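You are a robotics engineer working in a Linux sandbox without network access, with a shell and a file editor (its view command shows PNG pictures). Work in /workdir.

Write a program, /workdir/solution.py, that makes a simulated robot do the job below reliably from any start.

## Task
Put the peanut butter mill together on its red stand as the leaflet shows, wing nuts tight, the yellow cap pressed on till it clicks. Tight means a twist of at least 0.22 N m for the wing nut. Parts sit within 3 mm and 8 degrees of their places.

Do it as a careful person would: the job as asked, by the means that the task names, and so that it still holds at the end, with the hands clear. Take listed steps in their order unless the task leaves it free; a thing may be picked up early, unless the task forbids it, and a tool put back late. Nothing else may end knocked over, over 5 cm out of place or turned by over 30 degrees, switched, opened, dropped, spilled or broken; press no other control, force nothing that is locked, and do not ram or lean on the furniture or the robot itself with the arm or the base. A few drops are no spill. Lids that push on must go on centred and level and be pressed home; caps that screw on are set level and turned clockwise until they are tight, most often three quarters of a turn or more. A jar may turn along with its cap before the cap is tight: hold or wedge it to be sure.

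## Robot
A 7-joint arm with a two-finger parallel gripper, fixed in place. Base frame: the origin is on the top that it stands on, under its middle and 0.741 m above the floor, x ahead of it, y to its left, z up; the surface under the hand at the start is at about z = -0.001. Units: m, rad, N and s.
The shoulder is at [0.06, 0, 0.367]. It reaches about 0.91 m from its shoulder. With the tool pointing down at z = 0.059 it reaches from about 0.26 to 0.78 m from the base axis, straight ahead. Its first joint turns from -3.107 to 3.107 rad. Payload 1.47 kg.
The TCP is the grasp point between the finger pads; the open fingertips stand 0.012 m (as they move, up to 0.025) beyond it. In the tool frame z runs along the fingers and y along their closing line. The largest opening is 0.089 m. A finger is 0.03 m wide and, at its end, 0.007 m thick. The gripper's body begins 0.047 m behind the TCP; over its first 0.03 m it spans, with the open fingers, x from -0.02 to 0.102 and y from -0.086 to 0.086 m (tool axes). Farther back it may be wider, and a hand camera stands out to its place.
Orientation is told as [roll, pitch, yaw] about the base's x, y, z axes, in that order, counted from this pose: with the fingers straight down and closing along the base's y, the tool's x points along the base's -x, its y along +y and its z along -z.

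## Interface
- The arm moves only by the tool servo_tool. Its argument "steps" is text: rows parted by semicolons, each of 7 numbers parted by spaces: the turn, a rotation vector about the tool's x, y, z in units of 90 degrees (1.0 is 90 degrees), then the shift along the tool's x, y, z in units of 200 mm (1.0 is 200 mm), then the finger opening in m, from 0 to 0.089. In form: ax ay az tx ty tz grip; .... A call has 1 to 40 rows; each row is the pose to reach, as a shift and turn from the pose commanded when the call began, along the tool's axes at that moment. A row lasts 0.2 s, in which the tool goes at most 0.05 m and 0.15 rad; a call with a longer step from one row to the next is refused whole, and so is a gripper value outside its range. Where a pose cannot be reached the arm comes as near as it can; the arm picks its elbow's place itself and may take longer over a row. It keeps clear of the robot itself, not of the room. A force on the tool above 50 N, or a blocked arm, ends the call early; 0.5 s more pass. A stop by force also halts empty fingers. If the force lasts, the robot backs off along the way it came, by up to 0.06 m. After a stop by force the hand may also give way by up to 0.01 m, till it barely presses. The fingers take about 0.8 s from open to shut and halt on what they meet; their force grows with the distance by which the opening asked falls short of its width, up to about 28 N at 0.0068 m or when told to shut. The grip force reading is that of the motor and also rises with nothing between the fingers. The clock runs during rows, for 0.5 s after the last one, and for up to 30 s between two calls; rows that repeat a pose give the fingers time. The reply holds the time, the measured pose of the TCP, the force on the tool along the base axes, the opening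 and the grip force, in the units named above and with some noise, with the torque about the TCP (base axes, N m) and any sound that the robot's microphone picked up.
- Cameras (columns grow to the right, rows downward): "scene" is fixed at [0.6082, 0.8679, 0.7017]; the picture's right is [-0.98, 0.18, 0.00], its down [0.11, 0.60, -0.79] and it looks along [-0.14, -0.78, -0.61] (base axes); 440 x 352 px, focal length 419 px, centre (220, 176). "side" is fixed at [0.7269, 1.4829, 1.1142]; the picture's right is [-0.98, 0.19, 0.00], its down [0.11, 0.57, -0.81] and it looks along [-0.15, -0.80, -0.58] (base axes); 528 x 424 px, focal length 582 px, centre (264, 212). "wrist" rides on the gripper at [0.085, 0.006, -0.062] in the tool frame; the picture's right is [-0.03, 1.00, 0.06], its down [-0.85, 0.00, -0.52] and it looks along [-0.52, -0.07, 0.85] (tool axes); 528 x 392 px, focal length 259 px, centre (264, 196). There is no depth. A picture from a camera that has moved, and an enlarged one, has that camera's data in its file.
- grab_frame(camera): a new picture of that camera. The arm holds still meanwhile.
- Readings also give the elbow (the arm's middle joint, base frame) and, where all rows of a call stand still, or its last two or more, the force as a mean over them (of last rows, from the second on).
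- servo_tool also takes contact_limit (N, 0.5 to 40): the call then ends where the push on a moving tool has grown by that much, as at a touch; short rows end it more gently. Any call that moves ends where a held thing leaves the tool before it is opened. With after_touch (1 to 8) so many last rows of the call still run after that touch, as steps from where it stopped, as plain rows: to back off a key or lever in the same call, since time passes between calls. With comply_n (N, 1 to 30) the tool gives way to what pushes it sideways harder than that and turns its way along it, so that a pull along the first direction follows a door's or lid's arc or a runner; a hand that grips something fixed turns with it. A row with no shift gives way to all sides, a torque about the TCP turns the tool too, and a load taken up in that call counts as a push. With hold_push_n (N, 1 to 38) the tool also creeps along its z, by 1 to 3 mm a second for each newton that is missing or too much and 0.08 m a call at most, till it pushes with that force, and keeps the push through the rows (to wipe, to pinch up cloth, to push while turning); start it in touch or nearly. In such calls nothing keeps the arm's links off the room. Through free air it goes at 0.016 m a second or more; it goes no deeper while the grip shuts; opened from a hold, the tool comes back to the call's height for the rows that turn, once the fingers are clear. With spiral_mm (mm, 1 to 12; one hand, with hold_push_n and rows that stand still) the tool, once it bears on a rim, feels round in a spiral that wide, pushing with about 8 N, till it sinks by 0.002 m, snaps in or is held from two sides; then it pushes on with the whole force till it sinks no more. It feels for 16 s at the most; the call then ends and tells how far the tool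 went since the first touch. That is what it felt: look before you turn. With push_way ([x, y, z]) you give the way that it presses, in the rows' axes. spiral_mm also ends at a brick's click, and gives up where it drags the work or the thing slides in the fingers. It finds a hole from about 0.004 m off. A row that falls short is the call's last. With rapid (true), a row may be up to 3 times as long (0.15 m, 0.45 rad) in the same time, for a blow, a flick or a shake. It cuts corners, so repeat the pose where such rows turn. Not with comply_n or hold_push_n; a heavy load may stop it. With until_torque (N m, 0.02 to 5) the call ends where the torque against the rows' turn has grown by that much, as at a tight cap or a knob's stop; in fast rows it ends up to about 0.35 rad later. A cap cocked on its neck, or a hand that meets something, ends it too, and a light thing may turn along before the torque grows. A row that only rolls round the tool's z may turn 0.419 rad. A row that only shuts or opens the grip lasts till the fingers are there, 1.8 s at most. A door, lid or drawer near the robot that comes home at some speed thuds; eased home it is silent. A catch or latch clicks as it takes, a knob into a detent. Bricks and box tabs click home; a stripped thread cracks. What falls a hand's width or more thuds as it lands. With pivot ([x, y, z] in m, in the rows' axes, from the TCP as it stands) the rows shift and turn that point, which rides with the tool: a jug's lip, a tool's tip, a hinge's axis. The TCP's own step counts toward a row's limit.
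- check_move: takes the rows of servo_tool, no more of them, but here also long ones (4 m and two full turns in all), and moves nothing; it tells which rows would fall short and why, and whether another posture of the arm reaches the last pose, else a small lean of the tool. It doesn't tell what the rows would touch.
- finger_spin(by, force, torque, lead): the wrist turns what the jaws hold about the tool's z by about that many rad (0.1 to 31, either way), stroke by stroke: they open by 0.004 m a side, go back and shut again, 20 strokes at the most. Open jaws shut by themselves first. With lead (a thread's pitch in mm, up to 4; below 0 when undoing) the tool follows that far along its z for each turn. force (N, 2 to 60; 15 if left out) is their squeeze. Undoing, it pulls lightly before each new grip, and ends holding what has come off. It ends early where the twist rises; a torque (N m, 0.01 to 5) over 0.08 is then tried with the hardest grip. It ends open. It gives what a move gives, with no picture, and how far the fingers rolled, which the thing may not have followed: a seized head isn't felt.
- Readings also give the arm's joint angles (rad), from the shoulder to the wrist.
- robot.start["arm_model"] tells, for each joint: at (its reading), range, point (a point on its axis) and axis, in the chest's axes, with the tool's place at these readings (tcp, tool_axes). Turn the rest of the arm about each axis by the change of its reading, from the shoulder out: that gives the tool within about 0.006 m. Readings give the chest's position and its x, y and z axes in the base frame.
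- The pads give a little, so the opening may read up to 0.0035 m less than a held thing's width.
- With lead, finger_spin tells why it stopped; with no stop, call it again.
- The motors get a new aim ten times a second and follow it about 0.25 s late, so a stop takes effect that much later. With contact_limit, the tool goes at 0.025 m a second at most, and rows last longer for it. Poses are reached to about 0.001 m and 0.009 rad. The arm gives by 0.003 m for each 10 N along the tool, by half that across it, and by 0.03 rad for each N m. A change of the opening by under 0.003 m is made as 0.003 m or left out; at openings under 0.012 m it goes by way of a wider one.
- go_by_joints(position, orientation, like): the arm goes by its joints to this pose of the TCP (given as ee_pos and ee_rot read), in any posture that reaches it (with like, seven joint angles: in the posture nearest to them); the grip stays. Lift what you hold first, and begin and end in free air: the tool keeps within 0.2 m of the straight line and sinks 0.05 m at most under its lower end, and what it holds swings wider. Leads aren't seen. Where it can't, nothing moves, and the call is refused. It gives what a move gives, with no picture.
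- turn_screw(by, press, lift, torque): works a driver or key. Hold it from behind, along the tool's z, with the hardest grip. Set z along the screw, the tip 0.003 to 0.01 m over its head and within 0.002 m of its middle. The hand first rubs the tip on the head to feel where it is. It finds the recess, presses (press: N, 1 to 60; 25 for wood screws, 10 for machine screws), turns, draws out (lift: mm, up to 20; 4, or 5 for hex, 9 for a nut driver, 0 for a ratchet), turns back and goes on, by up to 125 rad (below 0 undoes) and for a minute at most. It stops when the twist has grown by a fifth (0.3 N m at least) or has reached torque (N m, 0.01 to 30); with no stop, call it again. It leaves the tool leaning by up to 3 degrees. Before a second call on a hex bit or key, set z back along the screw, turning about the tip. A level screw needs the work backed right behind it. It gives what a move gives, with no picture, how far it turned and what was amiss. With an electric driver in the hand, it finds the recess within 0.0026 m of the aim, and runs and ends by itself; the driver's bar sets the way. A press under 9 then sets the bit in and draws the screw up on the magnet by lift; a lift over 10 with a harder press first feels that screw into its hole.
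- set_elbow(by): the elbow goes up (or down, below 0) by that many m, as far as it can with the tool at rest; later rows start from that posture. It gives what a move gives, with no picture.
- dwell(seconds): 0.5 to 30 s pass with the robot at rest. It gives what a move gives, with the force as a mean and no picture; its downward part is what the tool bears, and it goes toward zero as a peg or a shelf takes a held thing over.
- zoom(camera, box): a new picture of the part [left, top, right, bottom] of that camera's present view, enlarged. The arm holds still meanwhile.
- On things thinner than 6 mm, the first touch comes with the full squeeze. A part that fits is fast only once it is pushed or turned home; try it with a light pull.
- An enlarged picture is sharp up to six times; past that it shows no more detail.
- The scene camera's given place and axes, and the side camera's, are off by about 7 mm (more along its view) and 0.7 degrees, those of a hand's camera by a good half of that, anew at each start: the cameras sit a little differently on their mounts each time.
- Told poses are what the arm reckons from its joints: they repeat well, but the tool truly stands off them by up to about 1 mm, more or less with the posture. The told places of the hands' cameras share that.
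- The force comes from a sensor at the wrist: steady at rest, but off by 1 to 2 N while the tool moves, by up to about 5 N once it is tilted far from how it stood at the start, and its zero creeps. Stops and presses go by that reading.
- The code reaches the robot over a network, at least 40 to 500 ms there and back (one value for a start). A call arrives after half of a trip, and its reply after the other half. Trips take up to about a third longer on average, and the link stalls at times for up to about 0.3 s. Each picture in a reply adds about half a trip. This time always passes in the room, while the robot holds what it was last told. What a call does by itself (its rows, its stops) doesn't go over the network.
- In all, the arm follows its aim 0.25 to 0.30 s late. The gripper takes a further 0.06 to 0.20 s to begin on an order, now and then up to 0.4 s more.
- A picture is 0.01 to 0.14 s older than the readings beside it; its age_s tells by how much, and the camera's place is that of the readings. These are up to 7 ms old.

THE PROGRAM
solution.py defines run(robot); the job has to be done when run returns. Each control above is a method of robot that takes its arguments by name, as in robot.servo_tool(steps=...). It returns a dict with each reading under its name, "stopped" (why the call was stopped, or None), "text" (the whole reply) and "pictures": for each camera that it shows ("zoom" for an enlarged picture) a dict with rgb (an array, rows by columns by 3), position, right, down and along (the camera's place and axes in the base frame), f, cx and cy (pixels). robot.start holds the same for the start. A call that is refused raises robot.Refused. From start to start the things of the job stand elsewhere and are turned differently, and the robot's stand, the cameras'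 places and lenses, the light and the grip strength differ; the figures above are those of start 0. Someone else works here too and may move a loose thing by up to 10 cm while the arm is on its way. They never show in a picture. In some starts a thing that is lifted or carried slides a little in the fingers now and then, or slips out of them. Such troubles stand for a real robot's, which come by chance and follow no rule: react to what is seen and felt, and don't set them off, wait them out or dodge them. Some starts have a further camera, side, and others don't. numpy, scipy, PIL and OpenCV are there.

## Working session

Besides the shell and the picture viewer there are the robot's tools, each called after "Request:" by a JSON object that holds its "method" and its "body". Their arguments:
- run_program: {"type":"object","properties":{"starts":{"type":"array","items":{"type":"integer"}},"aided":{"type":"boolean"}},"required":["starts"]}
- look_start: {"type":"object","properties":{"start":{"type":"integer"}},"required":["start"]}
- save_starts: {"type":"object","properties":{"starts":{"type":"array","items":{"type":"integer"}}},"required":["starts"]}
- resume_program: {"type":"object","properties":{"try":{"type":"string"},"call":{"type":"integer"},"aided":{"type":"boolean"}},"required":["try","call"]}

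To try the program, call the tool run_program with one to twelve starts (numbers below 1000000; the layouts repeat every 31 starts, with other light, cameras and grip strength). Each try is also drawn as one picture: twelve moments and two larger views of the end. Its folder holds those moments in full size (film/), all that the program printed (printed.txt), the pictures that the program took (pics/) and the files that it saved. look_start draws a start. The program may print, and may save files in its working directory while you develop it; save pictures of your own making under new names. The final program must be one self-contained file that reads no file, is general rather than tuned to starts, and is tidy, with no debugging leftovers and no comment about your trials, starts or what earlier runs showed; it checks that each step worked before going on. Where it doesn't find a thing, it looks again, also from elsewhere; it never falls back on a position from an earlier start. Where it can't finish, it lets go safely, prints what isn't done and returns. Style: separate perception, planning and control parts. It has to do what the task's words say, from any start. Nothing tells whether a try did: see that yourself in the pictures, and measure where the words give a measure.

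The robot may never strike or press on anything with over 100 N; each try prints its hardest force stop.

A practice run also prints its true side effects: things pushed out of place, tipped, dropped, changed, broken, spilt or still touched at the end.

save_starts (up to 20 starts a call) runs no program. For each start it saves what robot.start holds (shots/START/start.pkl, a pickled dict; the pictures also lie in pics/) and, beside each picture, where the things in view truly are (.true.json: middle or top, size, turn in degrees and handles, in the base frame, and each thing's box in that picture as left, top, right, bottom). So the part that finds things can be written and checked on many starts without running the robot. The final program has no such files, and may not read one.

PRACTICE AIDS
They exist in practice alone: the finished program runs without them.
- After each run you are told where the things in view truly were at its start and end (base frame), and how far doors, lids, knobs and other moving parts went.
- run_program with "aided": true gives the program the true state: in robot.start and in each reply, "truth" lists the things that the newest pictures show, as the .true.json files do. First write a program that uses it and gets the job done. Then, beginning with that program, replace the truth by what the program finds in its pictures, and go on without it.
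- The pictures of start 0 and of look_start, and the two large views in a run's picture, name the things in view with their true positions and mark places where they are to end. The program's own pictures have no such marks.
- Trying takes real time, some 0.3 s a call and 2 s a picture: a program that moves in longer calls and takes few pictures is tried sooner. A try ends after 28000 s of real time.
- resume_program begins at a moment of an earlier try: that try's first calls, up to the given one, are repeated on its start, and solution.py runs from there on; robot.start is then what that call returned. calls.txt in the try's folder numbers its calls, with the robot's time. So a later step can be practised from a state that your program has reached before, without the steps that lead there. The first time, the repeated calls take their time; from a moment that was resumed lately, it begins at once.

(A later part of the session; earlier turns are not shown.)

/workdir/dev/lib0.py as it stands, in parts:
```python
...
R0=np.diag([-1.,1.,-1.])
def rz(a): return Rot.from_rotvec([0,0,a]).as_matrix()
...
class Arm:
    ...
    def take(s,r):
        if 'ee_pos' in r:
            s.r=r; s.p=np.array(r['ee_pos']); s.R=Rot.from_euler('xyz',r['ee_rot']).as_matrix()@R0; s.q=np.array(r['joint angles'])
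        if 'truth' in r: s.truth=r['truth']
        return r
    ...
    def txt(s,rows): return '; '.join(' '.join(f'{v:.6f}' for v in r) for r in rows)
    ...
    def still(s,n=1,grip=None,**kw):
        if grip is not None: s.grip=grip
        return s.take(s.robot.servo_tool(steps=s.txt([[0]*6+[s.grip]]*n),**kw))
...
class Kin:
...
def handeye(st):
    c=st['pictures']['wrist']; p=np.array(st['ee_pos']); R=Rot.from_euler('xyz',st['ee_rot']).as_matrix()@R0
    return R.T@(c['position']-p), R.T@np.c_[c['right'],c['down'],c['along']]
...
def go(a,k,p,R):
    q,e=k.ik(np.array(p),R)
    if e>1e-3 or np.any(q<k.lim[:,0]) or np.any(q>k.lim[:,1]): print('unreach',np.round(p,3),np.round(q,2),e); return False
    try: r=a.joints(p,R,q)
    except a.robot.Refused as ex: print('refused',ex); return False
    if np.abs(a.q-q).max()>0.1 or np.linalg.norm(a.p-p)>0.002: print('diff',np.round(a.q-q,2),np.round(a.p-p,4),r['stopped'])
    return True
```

View /workdir/v/a.png

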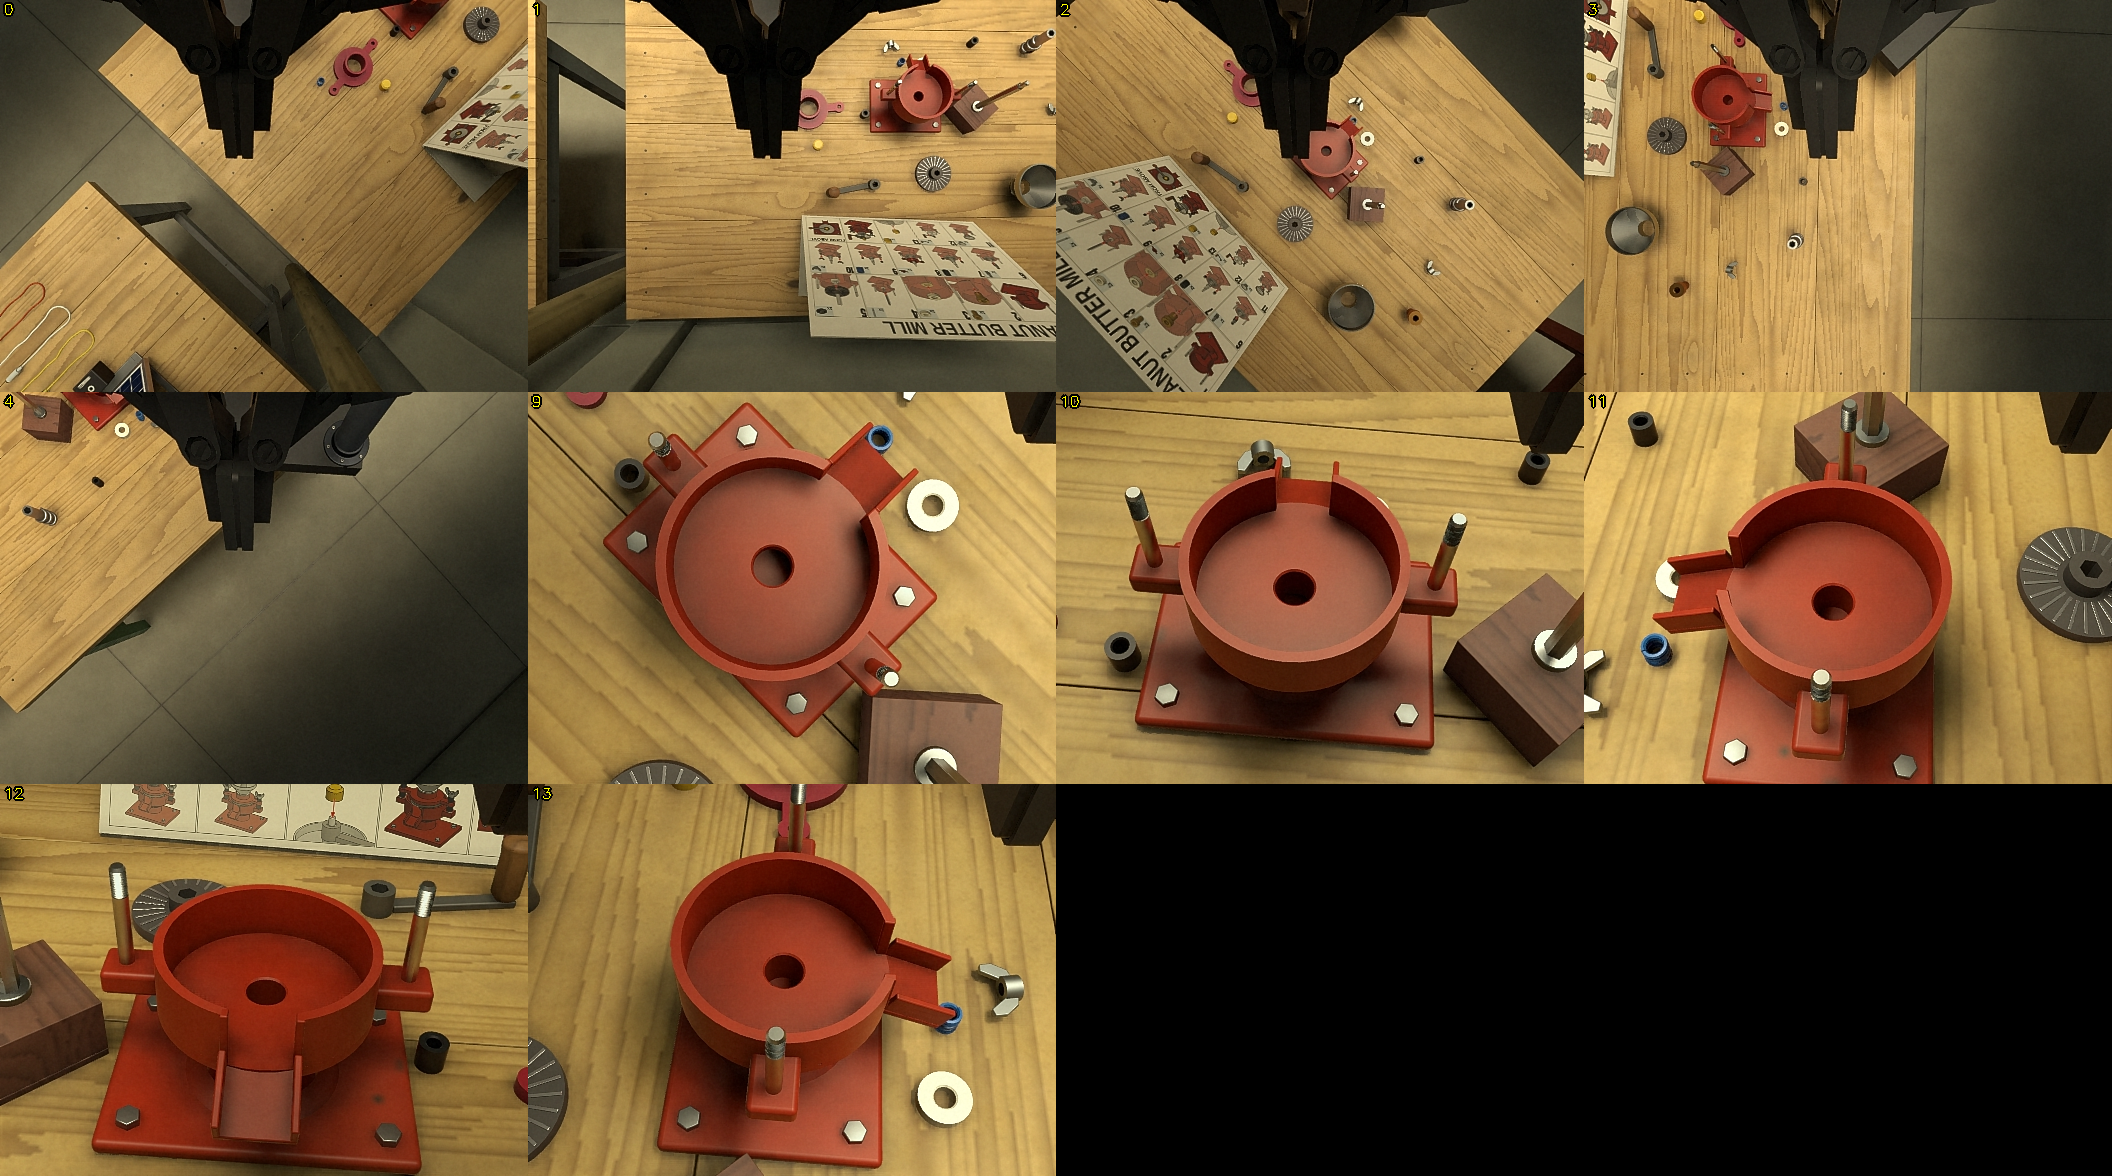

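View /workdir/v/b.png

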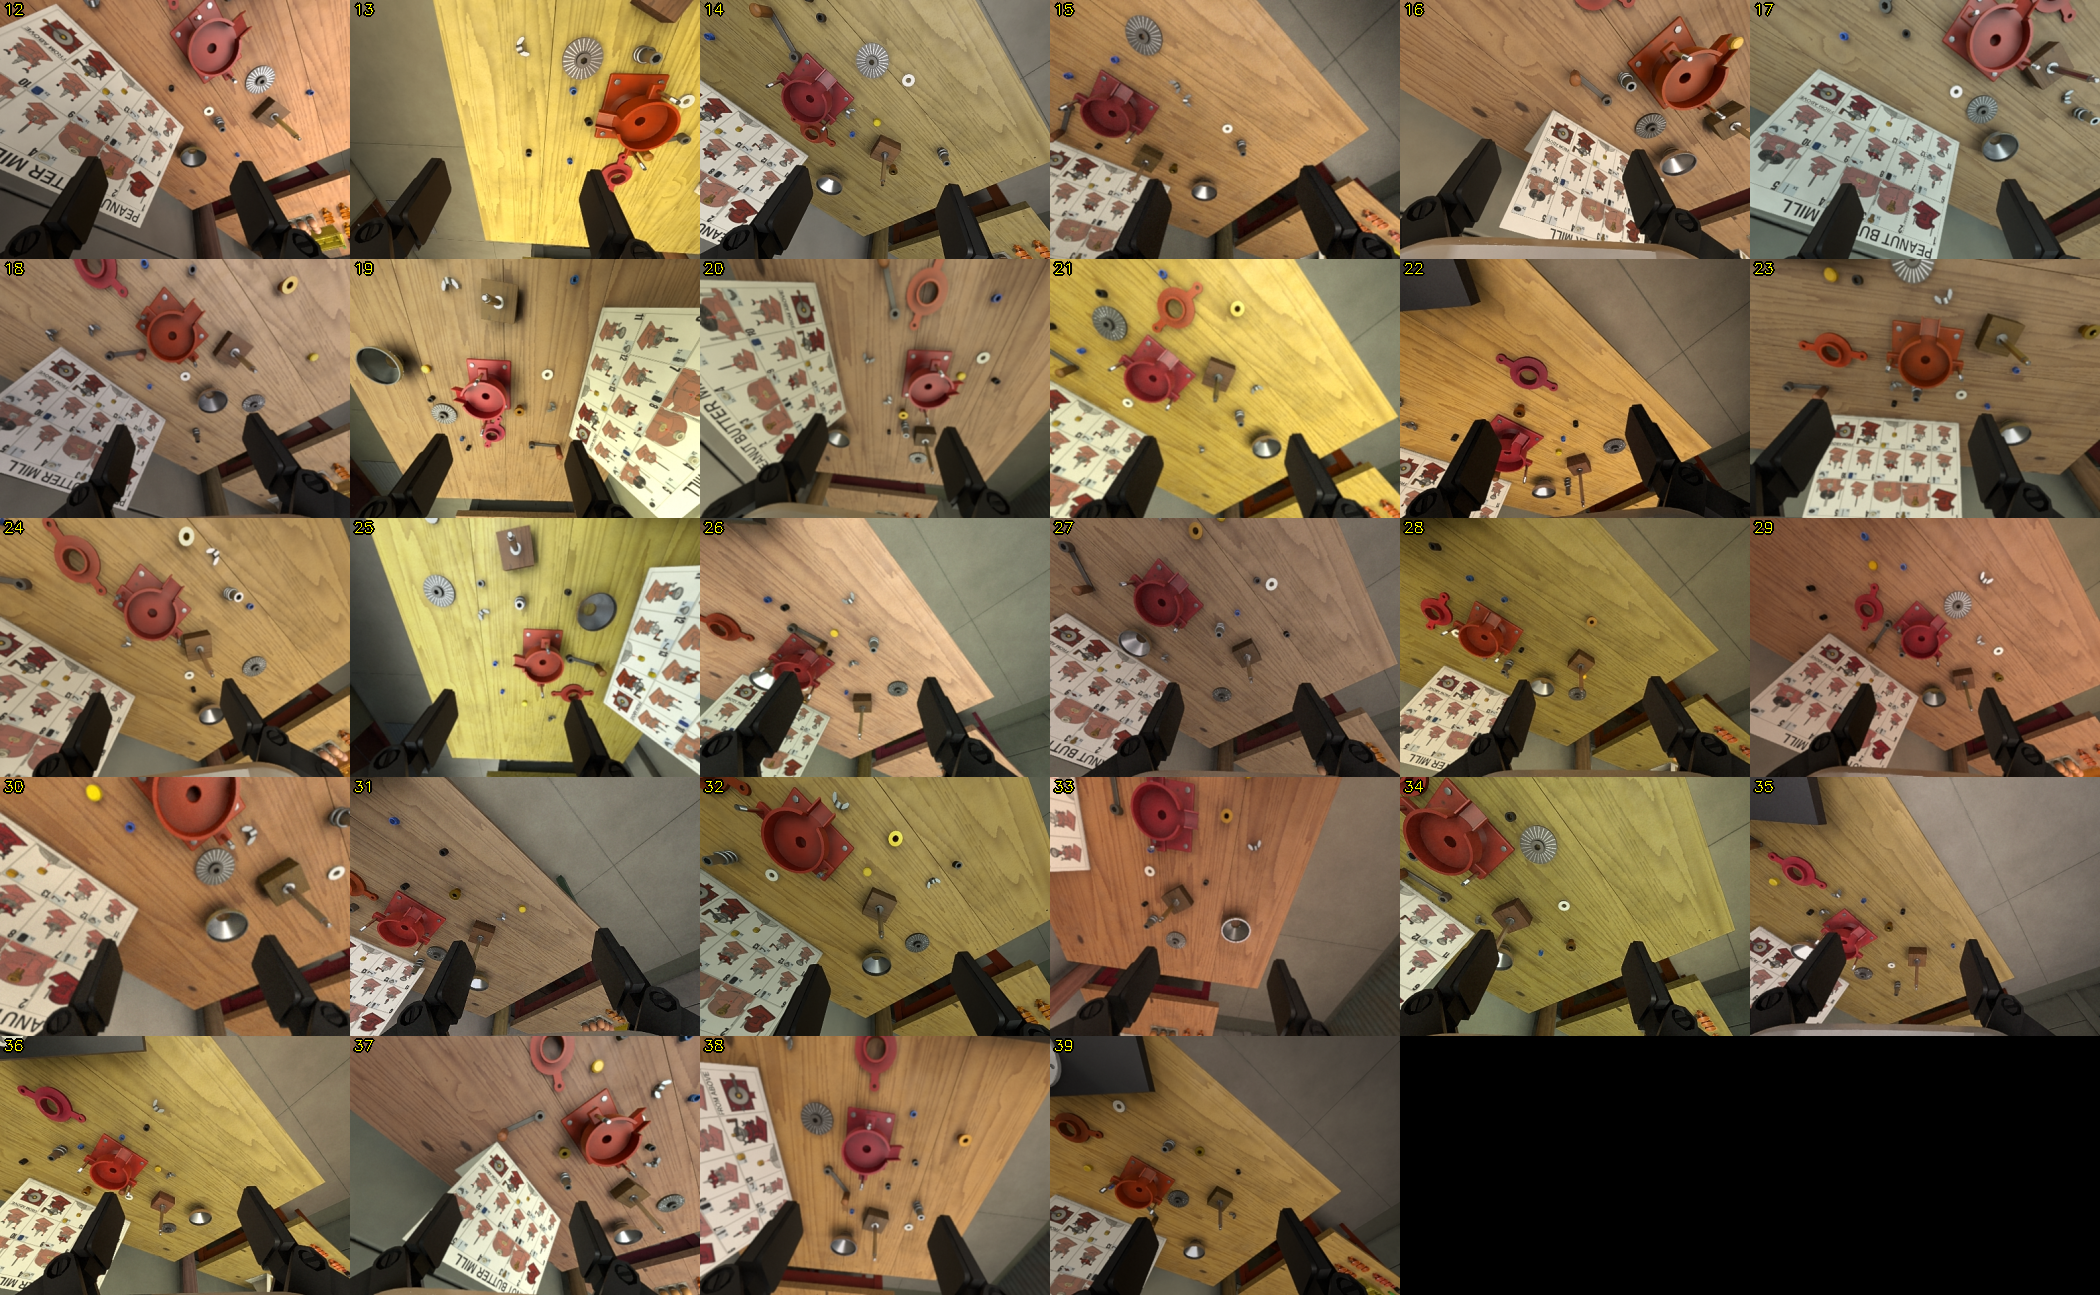

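```bash
cd /workdir; cat > dev/e4.py <<'E'
def run(robot):
    np.set_printoptions(precision=2,suppress=True,linewidth=200)
    a=Arm(robot); k=Kin(robot.start); he=handeye(robot.start)
    out=open('out.txt','w')
    def P(*x): print(*x,file=out,flush=True)
    p0=np.array([0.4,0.36,0.25]); Rr=rz(np.pi+0.8)@R0
    go(a,k,p0,Rr); c=np.zeros(3)
    def show(tag): P(tag,'cmd',c*1000,'err',(a.p-p0-c)*1000,Rot.from_matrix(a.R@Rr.T).as_rotvec()*1000,a.r['time_s'],a.r['ft_force'],a.q[[0,2,4,6]],a.r['stopped'])
    def rel(d,n=1,hold=0,**kw):
        nonlocal c
        d=np.array(d)/1000; c=c+d; t=Rr.T@d
        rows=[np.r_[0,0,0,t*i/n/.2,a.grip] for i in range(1,n+1)]; rows+=[rows[-1]]*hold
        a.take(robot.servo_tool(steps=a.txt(rows),**kw)); show(f'n{n}h{hold}{kw}')
    show('go'); a.take(robot.dwell(seconds=1)); show('dwell')
    for i in range(4): rel([0,0,0])
    rel([0,0,0],hold=10)
    for i in range(5): rel([0.2,0,0])
    for i in range(5): rel([-0.2,0,0])
    for i in range(3): rel([0,1,0])
    for i in range(3): rel([0,-1,0],hold=3)
    for i in range(3): rel([0,0,-5])
    for i in range(3): rel([0,0,-10],n=5)
    for i in range(3): rel([0,0,-10],n=5,contact_limit=3)
    for i in range(2): rel([0,0,-40],n=1)
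    for i in range(2): rel([0,0,40],n=1,hold=3)
    for i in range(2): rel([0,0,-40],n=4,hold=3)
    a.still(1,0.0); show('close'); P(a.r['text'])
    rel([0,0,-100],n=10,contact_limit=3); P(a.r['text'])
    rel([0,0,0],hold=2); P(a.r['text'])
    rel([0,0,5],hold=2)
    rel([0,0,-10],n=10,contact_limit=3); P(a.r['text'])
    rel([0,0,5],hold=2)
    rel([0,0,0],hold=10,hold_push_n=5); P(a.r['text'])
    rel([0,0,0],hold=2); P(a.r['text'])
    for g in (0.01,0.02,0.03,0.04,0.055,0.07,0.089):
        rel([0,0,8]); a.still(1,g); rel([0,0,-20],n=15,contact_limit=3); P('G',g,a.r['grip_width'],a.p,a.r['ft_force'])
    rel([0,0,40])
    P(a.r['text'])
E
cat dev/lib0.py dev/e4.py > solution.py
```

```text
(no output)
```

Request:
{"method": "run_program", "body": {"starts": [9], "aided": true}}

```text
start 9: the program ran to its end; ended at 94 s after 68 calls; force stops 0; side effects: none; picture: runs/007_start9/film.png
truly, at the start (base frame, m): brass bush middle [0.785, 0.225, 0.007], turned -173.0 degrees; white thrust ring middle [0.38, 0.114, -0.004], turned 83.0 degrees; mill spindle middle [0.532, 0.109, 0.076], turned -65.0 degrees; toothed grinding plate middle [0.581, -0.05, 0.002], turned 41.0 degrees; feed worm middle [0.528, 0.324, 0.024], turned 76.0 degrees; red upper plate middle [0.267, -0.154, 0.004], turned -130.0 degrees; black spacer middle [0.426, 0.236, 0.001], turned 16.0 degrees; blue spring middle [0.341, 0.079, 0.0], turned -80.0 degrees; black spacer middle [0.367, -0.07, 0.001], turned -119.0 degrees; blue spring middle [0.188, -0.191, 0.0], turned -128.0 degrees; steel hopper middle [0.751, 0.076, 0.021], turned -18.0 degrees; mill crank middle [0.469, -0.213, 0.022], turned -124.0 degrees; wing nut middle [0.681, 0.273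, 0.0], turned -142.0 degrees; wing nut middle [0.298, 0.087, 0.0], turned 57.0 degrees; yellow end cap middle [0.341, -0.198, 0.0], turned -56.0 degrees; spindle block middle [0.532, 0.109, 0.012], turned 178.0 degrees
truly, at the end (base frame, m): brass bush middle [0.785, 0.225, 0.007], turned -173.0 degrees; white thrust ring middle [0.38, 0.114, -0.004], turned 83.0 degrees; mill spindle middle [0.532, 0.109, 0.076], turned -65.0 degrees; toothed grinding plate middle [0.581, -0.05, 0.002], turned 41.0 degrees; feed worm middle [0.528, 0.324, 0.024], turned 76.0 degrees; red upper plate middle [0.267, -0.154, 0.004], turned -130.0 degrees; black spacer middle [0.426, 0.236, 0.001], turned 16.0 degrees; blue spring middle [0.188, -0.191, 0.0], turned -128.0 degrees; steel hopper middle [0.751, 0.076, 0.021], turned -18.0 degrees; mill crank middle [0.469, -0.213, 0.022], turned -124.0 degrees; wing nut middle [0.681, 0.273, 0.0], turned -142.0 degrees; spindle block middle [0.532, 0.109, 0.012], turned 178.0 degrees
```

```bash
cd /workdir; R=$(ls -d runs/* | tail -1); grep -v -e chest -e elbow -e "joint" -e ee_ -e time_s $R/out.txt | tr -s ' '
```

```text
go cmd [0. 0. 0.] err [-0.2 -0.3 0. ] [ 1.48 -4.22 1.59] 3.7 [-0.1, -0.1, 0.2] [ 0.81 0.01 -0.01 0.02] None
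dwell cmd [0. 0. 0.] err [-0.2 -0.5 0.2] [ 1.48 -4.22 2.59] 5.3 [-0.1, 0.0, 0.1] [ 0.81 0.01 -0.01 0.01] None
n1h0{} cmd [0. 0. 0.] err [-0.2 -0.4 0.2] [ 1.48 -4.22 2.59] 6.1 [-0.1, 0.0, 0.2] [ 0.81 0.01 -0.01 0.01] None
n1h0{} cmd [0. 0. 0.] err [-0.2 -0.5 0.2] [ 1.48 -4.22 2.59] 6.9 [0.0, 0.0, 0.1] [ 0.81 0.01 -0.01 0.01] None
n1h0{} cmd [0. 0. 0.] err [-0.2 -0.5 0.2] [ 1.48 -4.22 2.59] 7.8 [-0.1, -0.1, 0.1] [ 0.81 0.01 -0.01 0.01] None
n1h0{} cmd [0. 0. 0.] err [-0.2 -0.4 0.2] [ 1.48 -4.22 2.59] 8.6 [-0.1, 0.1, 0.2] [ 0.81 0.01 -0.01 0.01] None
n1h10{} cmd [0. 0. 0.] err [-0.2 -0.4 0.2] [ 1.48 -4.22 2.59] 11.4 [-0.1, 0.0, 0.2] [ 0.81 0.01 -0.01 0.01] None
n1h0{} cmd [0.2 0. 0. ] err [-0.4 -0.4 0.2] [ 1.48 -4.22 2.59] 12.2 [-0.1, 0.1, 0.2] [ 0.81 0.01 -0.01 0.01] None
n1h0{} cmd [0.4 0. 0. ] err [-0.6 -0.5 0.2] [ 1.48 -4.22 2.59] 13.0 [-0.1, 0.0, 0.1] [ 0.81 0.01 -0.01 0.01] None
n1h0{} cmd [0.6 0. 0. ] err [ 0.2 -0.5 0.1] [ 1.48 -4.22 2.59] 13.8 [-0.1, -0.1, 0.1] [ 0.81 0.01 -0. 0.01] None
n1h0{} cmd [0.8 0. 0. ] err [-0.1 -0.4 0.1] [ 1.48 -4.22 2.59] 14.7 [0.0, -0.1, 0.1] [ 0.81 0.01 -0.01 0.01] None
n1h0{} cmd [1. 0. 0.] err [-0.3 -0.4 0.1] [ 1.48 -4.22 2.59] 15.5 [0.0, -0.1, 0.1] [ 0.81 0.01 -0.01 0.01] None
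n1h0{} cmd [0.8 0. 0. ] err [-0.1 -0.4 0.1] [ 1.48 -4.22 2.59] 16.3 [0.0, -0.1, 0.1] [ 0.81 0.01 -0.01 0.01] None
n1h0{} cmd [0.6 0. 0. ] err [ 0.1 -0.4 0.1] [ 1.48 -4.22 2.59] 17.1 [-0.1, -0.2, 0.1] [ 0.81 0.01 -0.01 0.01] None
n1h0{} cmd [0.4 0. 0. ] err [ 0.3 -0.4 0.1] [ 1.48 -4.22 2.59] 18.0 [0.0, -0.2, 0.0] [ 0.81 0.01 -0.01 0.01] None
n1h0{} cmd [0.2 0. 0. ] err [ 0.5 -0.4 0.1] [ 1.48 -4.22 2.59] 18.8 [0.0, -0.2, 0.1] [ 0.81 0.01 -0.01 0.01] None
n1h0{} cmd [0. 0. 0.] err [-0.3 -0.2 0.2] [ 1.48 -4.22 2.59] 19.6 [0.2, -0.3, 0.1] [ 0.81 0.01 -0.01 0.01] None
n1h0{} cmd [0. 1. 0.] err [-0.3 -0.2 0.2] [ 1.48 -4.22 2.59] 20.4 [0.0, -0.2, 0.0] [ 0.81 0.01 -0.01 0.02] None
n1h0{} cmd [0. 2. 0.] err [-0.4 -0.2 0.1] [ 1.48 -4.22 2.59] 21.2 [-0.2, -0.3, 0.0] [ 0.81 0.01 -0.01 0.02] None
n1h0{} cmd [0. 3. 0.] err [-0.5 -0.2 0.3] [ 1.48 -4.22 2.59] 22.1 [-0.1, -0.3, 0.1] [ 0.81 0.01 -0.01 0.02] None
n1h3{} cmd [0. 2. 0.] err [-0.5 -0.6 -0.2] [ 1.48 -4.22 2.59] 23.5 [0.0, -0.1, 0.2] [ 0.81 0.01 -0.01 0.02] None
n1h3{} cmd [0. 1. 0.] err [-0.4 -0.5 0.1] [ 1.48 -4.22 2.59] 24.9 [0.0, 0.0, 0.0] [ 0.81 0.01 -0.01 0.02] None
n1h3{} cmd [0. 0. 0.] err [-0.1 -0.3 -0.1] [ 1.48 -4.22 2.59] 26.3 [0.0, 0.1, 0.1] [ 0.81 0.01 -0.01 0.01] None
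n1h0{} cmd [ 0. 0. -5.] err [-0. -0.2 -0.5] [ 0.04 -2.83 2.59] 27.1 [0.1, -0.2, 0.1] [ 0.81 0.01 -0.01 0.02] None
n1h0{} cmd [ 0. 0. -10.] err [-0. 0. 0.1] [ 1.48 -4.22 2.59] 28.0 [0.0, 0.1, 0.3] [ 0.8 0.01 -0.01 0.02] None
n1h0{} cmd [ 0. 0. -15.] err [0.2 0. 0.2] [ 0.04 -2.83 2.59] 28.8 [-0.2, -0.1, 0.3] [ 0.8 0.01 -0.01 0.02] None
n5h0{} cmd [ 0. 0. -25.] err [-0. -0.1 0.1] [ 0.04 -2.83 2.59] 30.4 [-0.1, -0.1, 0.3] [ 0.8 0.01 -0.01 0.02] None
n5h0{} cmd [ 0. 0. -35.] err [-0.2 -0.3 0.1] [ 1.48 -4.22 2.59] 32.1 [0.0, 0.0, 0.2] [ 0.8 0.01 -0.01 0.02] None
n5h0{} cmd [ 0. 0. -45.] err [ 0.2 -0.1 -0.5] [ 1.48 -4.22 2.59] 33.7 [0.1, -0.1, 0.3] [ 0.8 0.02 -0.01 0.02] None
n5h0{'contact_limit': 3} cmd [ 0. 0. -55.] err [-0.1 -0.3 0. ] [ 1.48 -4.22 2.59] 35.3 [-0.2, 0.1, 0.1] [ 0.8 0.02 -0.01 0.02] None
n5h0{'contact_limit': 3} cmd [ 0. 0. -65.] err [-0. -0.4 -0.1] [ 0.04 -2.83 2.59] 36.9 [0.0, 0.0, 0.1] [ 0.8 0.02 -0.01 0.02] None
n5h0{'contact_limit': 3} cmd [ 0. 0. -75.] err [0.5 0. 0.2] [ 1.48 -4.22 2.59] 38.5 [-0.2, 0.0, 0.3] [ 0.8 0.02 -0.01 0.02] None
n1h0{} cmd [ 0. 0. -115.] err [-0. 0. -0.1] [ 0.04 -2.83 2.59] 39.4 [-0.5, 0.2, 0.1] [ 0.79 0.02 -0.02 0.02] None
n1h0{} cmd [ 0. 0. -155.] err [0.3 0.1 0.8] [ 1.48 -4.22 2.59] 40.2 [0.0, -0.5, -0.1] [ 0.79 0.02 -0.02 0.03] None
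n1h3{} cmd [ 0. 0. -115.] err [-0.6 -0.6 -0.2] [ 1.48 -4.22 2.59] 41.6 [-0.1, -0.2, 0.1] [ 0.79 0.03 -0.02 0.03] None
n1h3{} cmd [ 0. 0. -75.] err [-0. -0.3 0.2] [ 1.48 -4.22 2.59] 43.0 [-0.3, -0.3, 0.2] [ 0.78 0.03 -0.02 0.02] None
n4h3{} cmd [ 0. 0. -115.] err [0.2 0.1 0.3] [ 1.48 -4.22 2.59] 45.0 [-0.2, -0.1, 0.1] [ 0.78 0.03 -0.02 0.03] None
n4h3{} cmd [ 0. 0. -155.] err [-0.3 0. 0. ] [ 1.48 -4.22 2.59] 47.1 [-0.2, -0.2, 0.1] [ 0.78 0.03 -0.03 0.04] None
close cmd [ 0. 0. -155.] err [-0.3 0. 0. ] [ 1.48 -4.22 2.59] 48.7 [-0.2, -0.2, 0.2] [ 0.78 0.03 -0.03 0.04] None
ft_force: [-0.2, -0.2, 0.2]
mean force: [-0.16, -0.21, 0.14]
moment: [0.03, -0.02, 0.01]
grip_width: 0.0
grasp_force: 21.8
n10h0{'contact_limit': 3} cmd [ 0. 0. -255.] err [-0.3 -0.4 21.1] [ 0.04 -2.83 2.59] 52.8 [-0.4, -0.7, 1.4] [ 0.79 0.02 -0.05 0.05] stopped in row 9: the force on the tool changed by as much as was asked; the commanded pose now lies on the row's line, as far along as the tool got
ft_force: [-0.4, -0.7, 1.4]
moment: [0.03, 0.03, 0.0]
grip_width: 0.0
grasp_force: 22.2
stopped in row 9: the force on the tool changed by as much as was asked; the commanded pose now lies on the row's line, as far along as the tool got
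n1h2{} cmd [ 0. 0. -255.] err [-0.2 -0.3 21.1] [ 1.48 -4.22 2.59] 54.0 [0.2, 0.0, 0.6] [ 0.79 0.02 -0.05 0.05] None
ft_force: [0.2, 0.0, 0.6]
mean force: [0.06, -0.14, 0.66]
moment: [0.02, 0.01, 0.0]
grip_width: 0.0
grasp_force: 22.4
n1h2{} cmd [ 0. 0. -250.] err [ 0.2 -0.4 21.1] [ 1.48 -4.22 2.59] 55.2 [-0.2, 0.0, 0.0] [ 0.79 0.02 -0.05 0.05] None
n10h0{'contact_limit': 3} cmd [ 0. 0. -260.] err [-0. 0.2 26.2] [ 1.48 -4.22 2.59] 57.2 [-0.1, 0.0, 1.0] [ 0.79 0.02 -0.05 0.05] stopped in row 7: the force on the tool changed by as much as was asked; the commanded pose now lies on the row's line, as far along as the tool got
ft_force: [-0.1, 0.0, 1.0]
moment: [0.02, 0.01, 0.01]
grip_width: 0.0
grasp_force: 21.6
stopped in row 7: the force on the tool changed by as much as was asked; the commanded pose now lies on the row's line, as far along as the tool got
n1h2{} cmd [ 0. 0. -255.] err [-0. 0.3 25.7] [ 1.48 -4.22 2.59] 58.4 [-0.2, -0.2, 0.1] [ 0.79 0.02 -0.05 0.05] None
n1h10{'hold_push_n': 5} cmd [ 0. 0. -255.] err [-0.1 0.3 21.1] [-1.39 -1.44 2.59] 61.2 [-1.6, -1.9, 5.0] [ 0.79 0.02 -0.05 0.05] None
ft_force: [-1.6, -1.9, 5.0]
mean force: [-1.3, -1.52, 4.15]
moment: [-0.04, 0.07, 0.0]
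grip_width: 0.0
grasp_force: 22.1
n1h2{} cmd [ 0. 0. -255.] err [-0.1 0.3 21.1] [-1.39 -1.44 2.59] 62.4 [-1.6, -1.9, 5.2] [ 0.79 0.02 -0.05 0.05] None
ft_force: [-1.6, -1.9, 5.2]
mean force: [-1.63, -1.92, 5.1]
moment: [-0.03, 0.07, 0.0]
grip_width: 0.0
grasp_force: 22.7
n1h0{} cmd [ 0. 0. -247.] err [-0.2 0.1 19.1] [ 0.76 -3.52 2.59] 63.2 [-0.4, 0.1, 0.0] [ 0.79 0.03 -0.05 0.05] None
n15h0{'contact_limit': 3} cmd [ 0. 0. -267.] err [ 0.1 0.5 33.9] [ 0.04 -2.83 2.59] 66.5 [-0.2, -0.2, 0.3] [ 0.79 0.02 -0.05 0.05] stopped in row 7: the force on the tool changed by as much as was asked; the commanded pose now lies on the row's line, as far along as the tool got
G 0.01 0.01 [0.4 0.36 0.02] [-0.2, -0.2, 0.3]
n1h0{} cmd [ 0. 0. -259.] err [-0.6 -0.4 33.6] [ 0.76 -3.52 2.59] 67.3 [-0.1, -0.3, 0.1] [ 0.78 0.03 -0.05 0.05] None
n15h0{'contact_limit': 3} cmd [ 0. 0. -279.] err [-0.3 -0.1 46.1] [ 0.76 -3.52 2.59] 70.5 [-0.3, -0.2, 0.5] [ 0.78 0.03 -0.05 0.05] stopped in row 8: the force on the tool changed by as much as was asked; the commanded pose now lies on the row's line, as far along as the tool got
G 0.02 0.02 [0.4 0.36 0.02] [-0.3, -0.2, 0.5]
n1h0{} cmd [ 0. 0. -271.] err [ 0.1 -0.1 46. ] [ 0.76 -3.52 2.59] 71.4 [-0.4, 0.1, 0.0] [ 0.78 0.03 -0.05 0.05] None
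n15h0{'contact_limit': 3} cmd [ 0. 0. -291.] err [-0.2 0.1 57.8] [ 0.76 -3.52 2.59] 74.8 [-0.3, 0.0, 0.3] [ 0.78 0.03 -0.05 0.05] stopped in row 9: the force on the tool changed by as much as was asked; the commanded pose now lies on the row's line, as far along as the tool got
G 0.03 0.03 [0.4 0.36 0.02] [-0.3, 0.0, 0.3]
n1h0{} cmd [ 0. 0. -283.] err [-0.6 -0.1 57.8] [ 0.76 -3.52 2.59] 75.6 [-0.3, 0.0, -0.1] [ 0.78 0.03 -0.05 0.05] None
n15h0{'contact_limit': 3} cmd [ 0. 0. -303.] err [ 0.5 0.2 68.9] [ 0.76 -3.52 2.59] 79.0 [-0.2, 0.1, 0.6] [ 0.78 0.03 -0.06 0.05] stopped in row 9: the force on the tool changed by as much as was asked; the commanded pose now lies on the row's line, as far along as the tool got
G 0.04 0.04 [0.4 0.36 0.02] [-0.2, 0.1, 0.6]
n1h0{} cmd [ 0. 0. -295.] err [-0.4 -0.6 68.7] [ 0.76 -3.52 2.59] 79.8 [-0.2, 0.0, 0.0] [ 0.78 0.03 -0.05 0.05] None
n15h0{'contact_limit': 3} cmd [ 0. 0. -315.] err [-0.1 0.2 78.8] [ 0.76 -3.52 2.59] 83.4 [-0.3, -0.3, 0.9] [ 0.78 0.03 -0.06 0.05] stopped in row 10: the force on the tool changed by as much as was asked; the commanded pose now lies on the row's line, as far along as the tool got
G 0.055 0.0549 [0.4 0.36 0.01] [-0.3, -0.3, 0.9]
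n1h0{} cmd [ 0. 0. -307.] err [-0.5 -0.3 78.8] [ 0.76 -3.52 2.59] 84.2 [-0.2, 0.1, -0.1] [ 0.78 0.03 -0.06 0.05] None
n15h0{'contact_limit': 3} cmd [ 0. 0. -327.] err [ 0.1 0.1 87.4] [ 2.15 -2.09 2.59] 88.0 [-0.2, -0.2, 0.6] [ 0.78 0.03 -0.06 0.05] stopped in row 11: the force on the tool changed by as much as was asked; the commanded pose now lies on the row's line, as far along as the tool got
G 0.07 0.0699 [0.4 0.36 0.01] [-0.2, -0.2, 0.6]
n1h0{} cmd [ 0. 0. -319.] err [-0.7 -0.6 87.1] [ 0.76 -3.52 2.59] 88.8 [-0.2, -0.1, 0.3] [ 0.78 0.03 -0.06 0.05] None
n15h0{'contact_limit': 3} cmd [ 0. 0. -339.] err [ 0.2 0.3 92.8] [ 0.76 -3.52 2.59] 93.2 [-0.1, 0.0, 0.3] [ 0.78 0.03 -0.06 0.06] stopped in row 13: the force on the tool changed by as much as was asked; the commanded pose now lies on the row's line, as far along as the tool got
G 0.089 0.0888 [0.4 0.36 0. ] [-0.1, 0.0, 0.3]
n1h0{} cmd [ 0. 0. -299.] err [-0.8 -0.7 92.1] [ 0.76 -3.52 2.59] 94.1 [-0.4, -0.2, 0.0] [ 0.78 0.04 -0.06 0.05] None
ft_force: [-0.4, -0.2, 0.0]
moment: [0.02, -0.05, 0.0]
grip_width: 0.0888
grasp_force: 0.1
```

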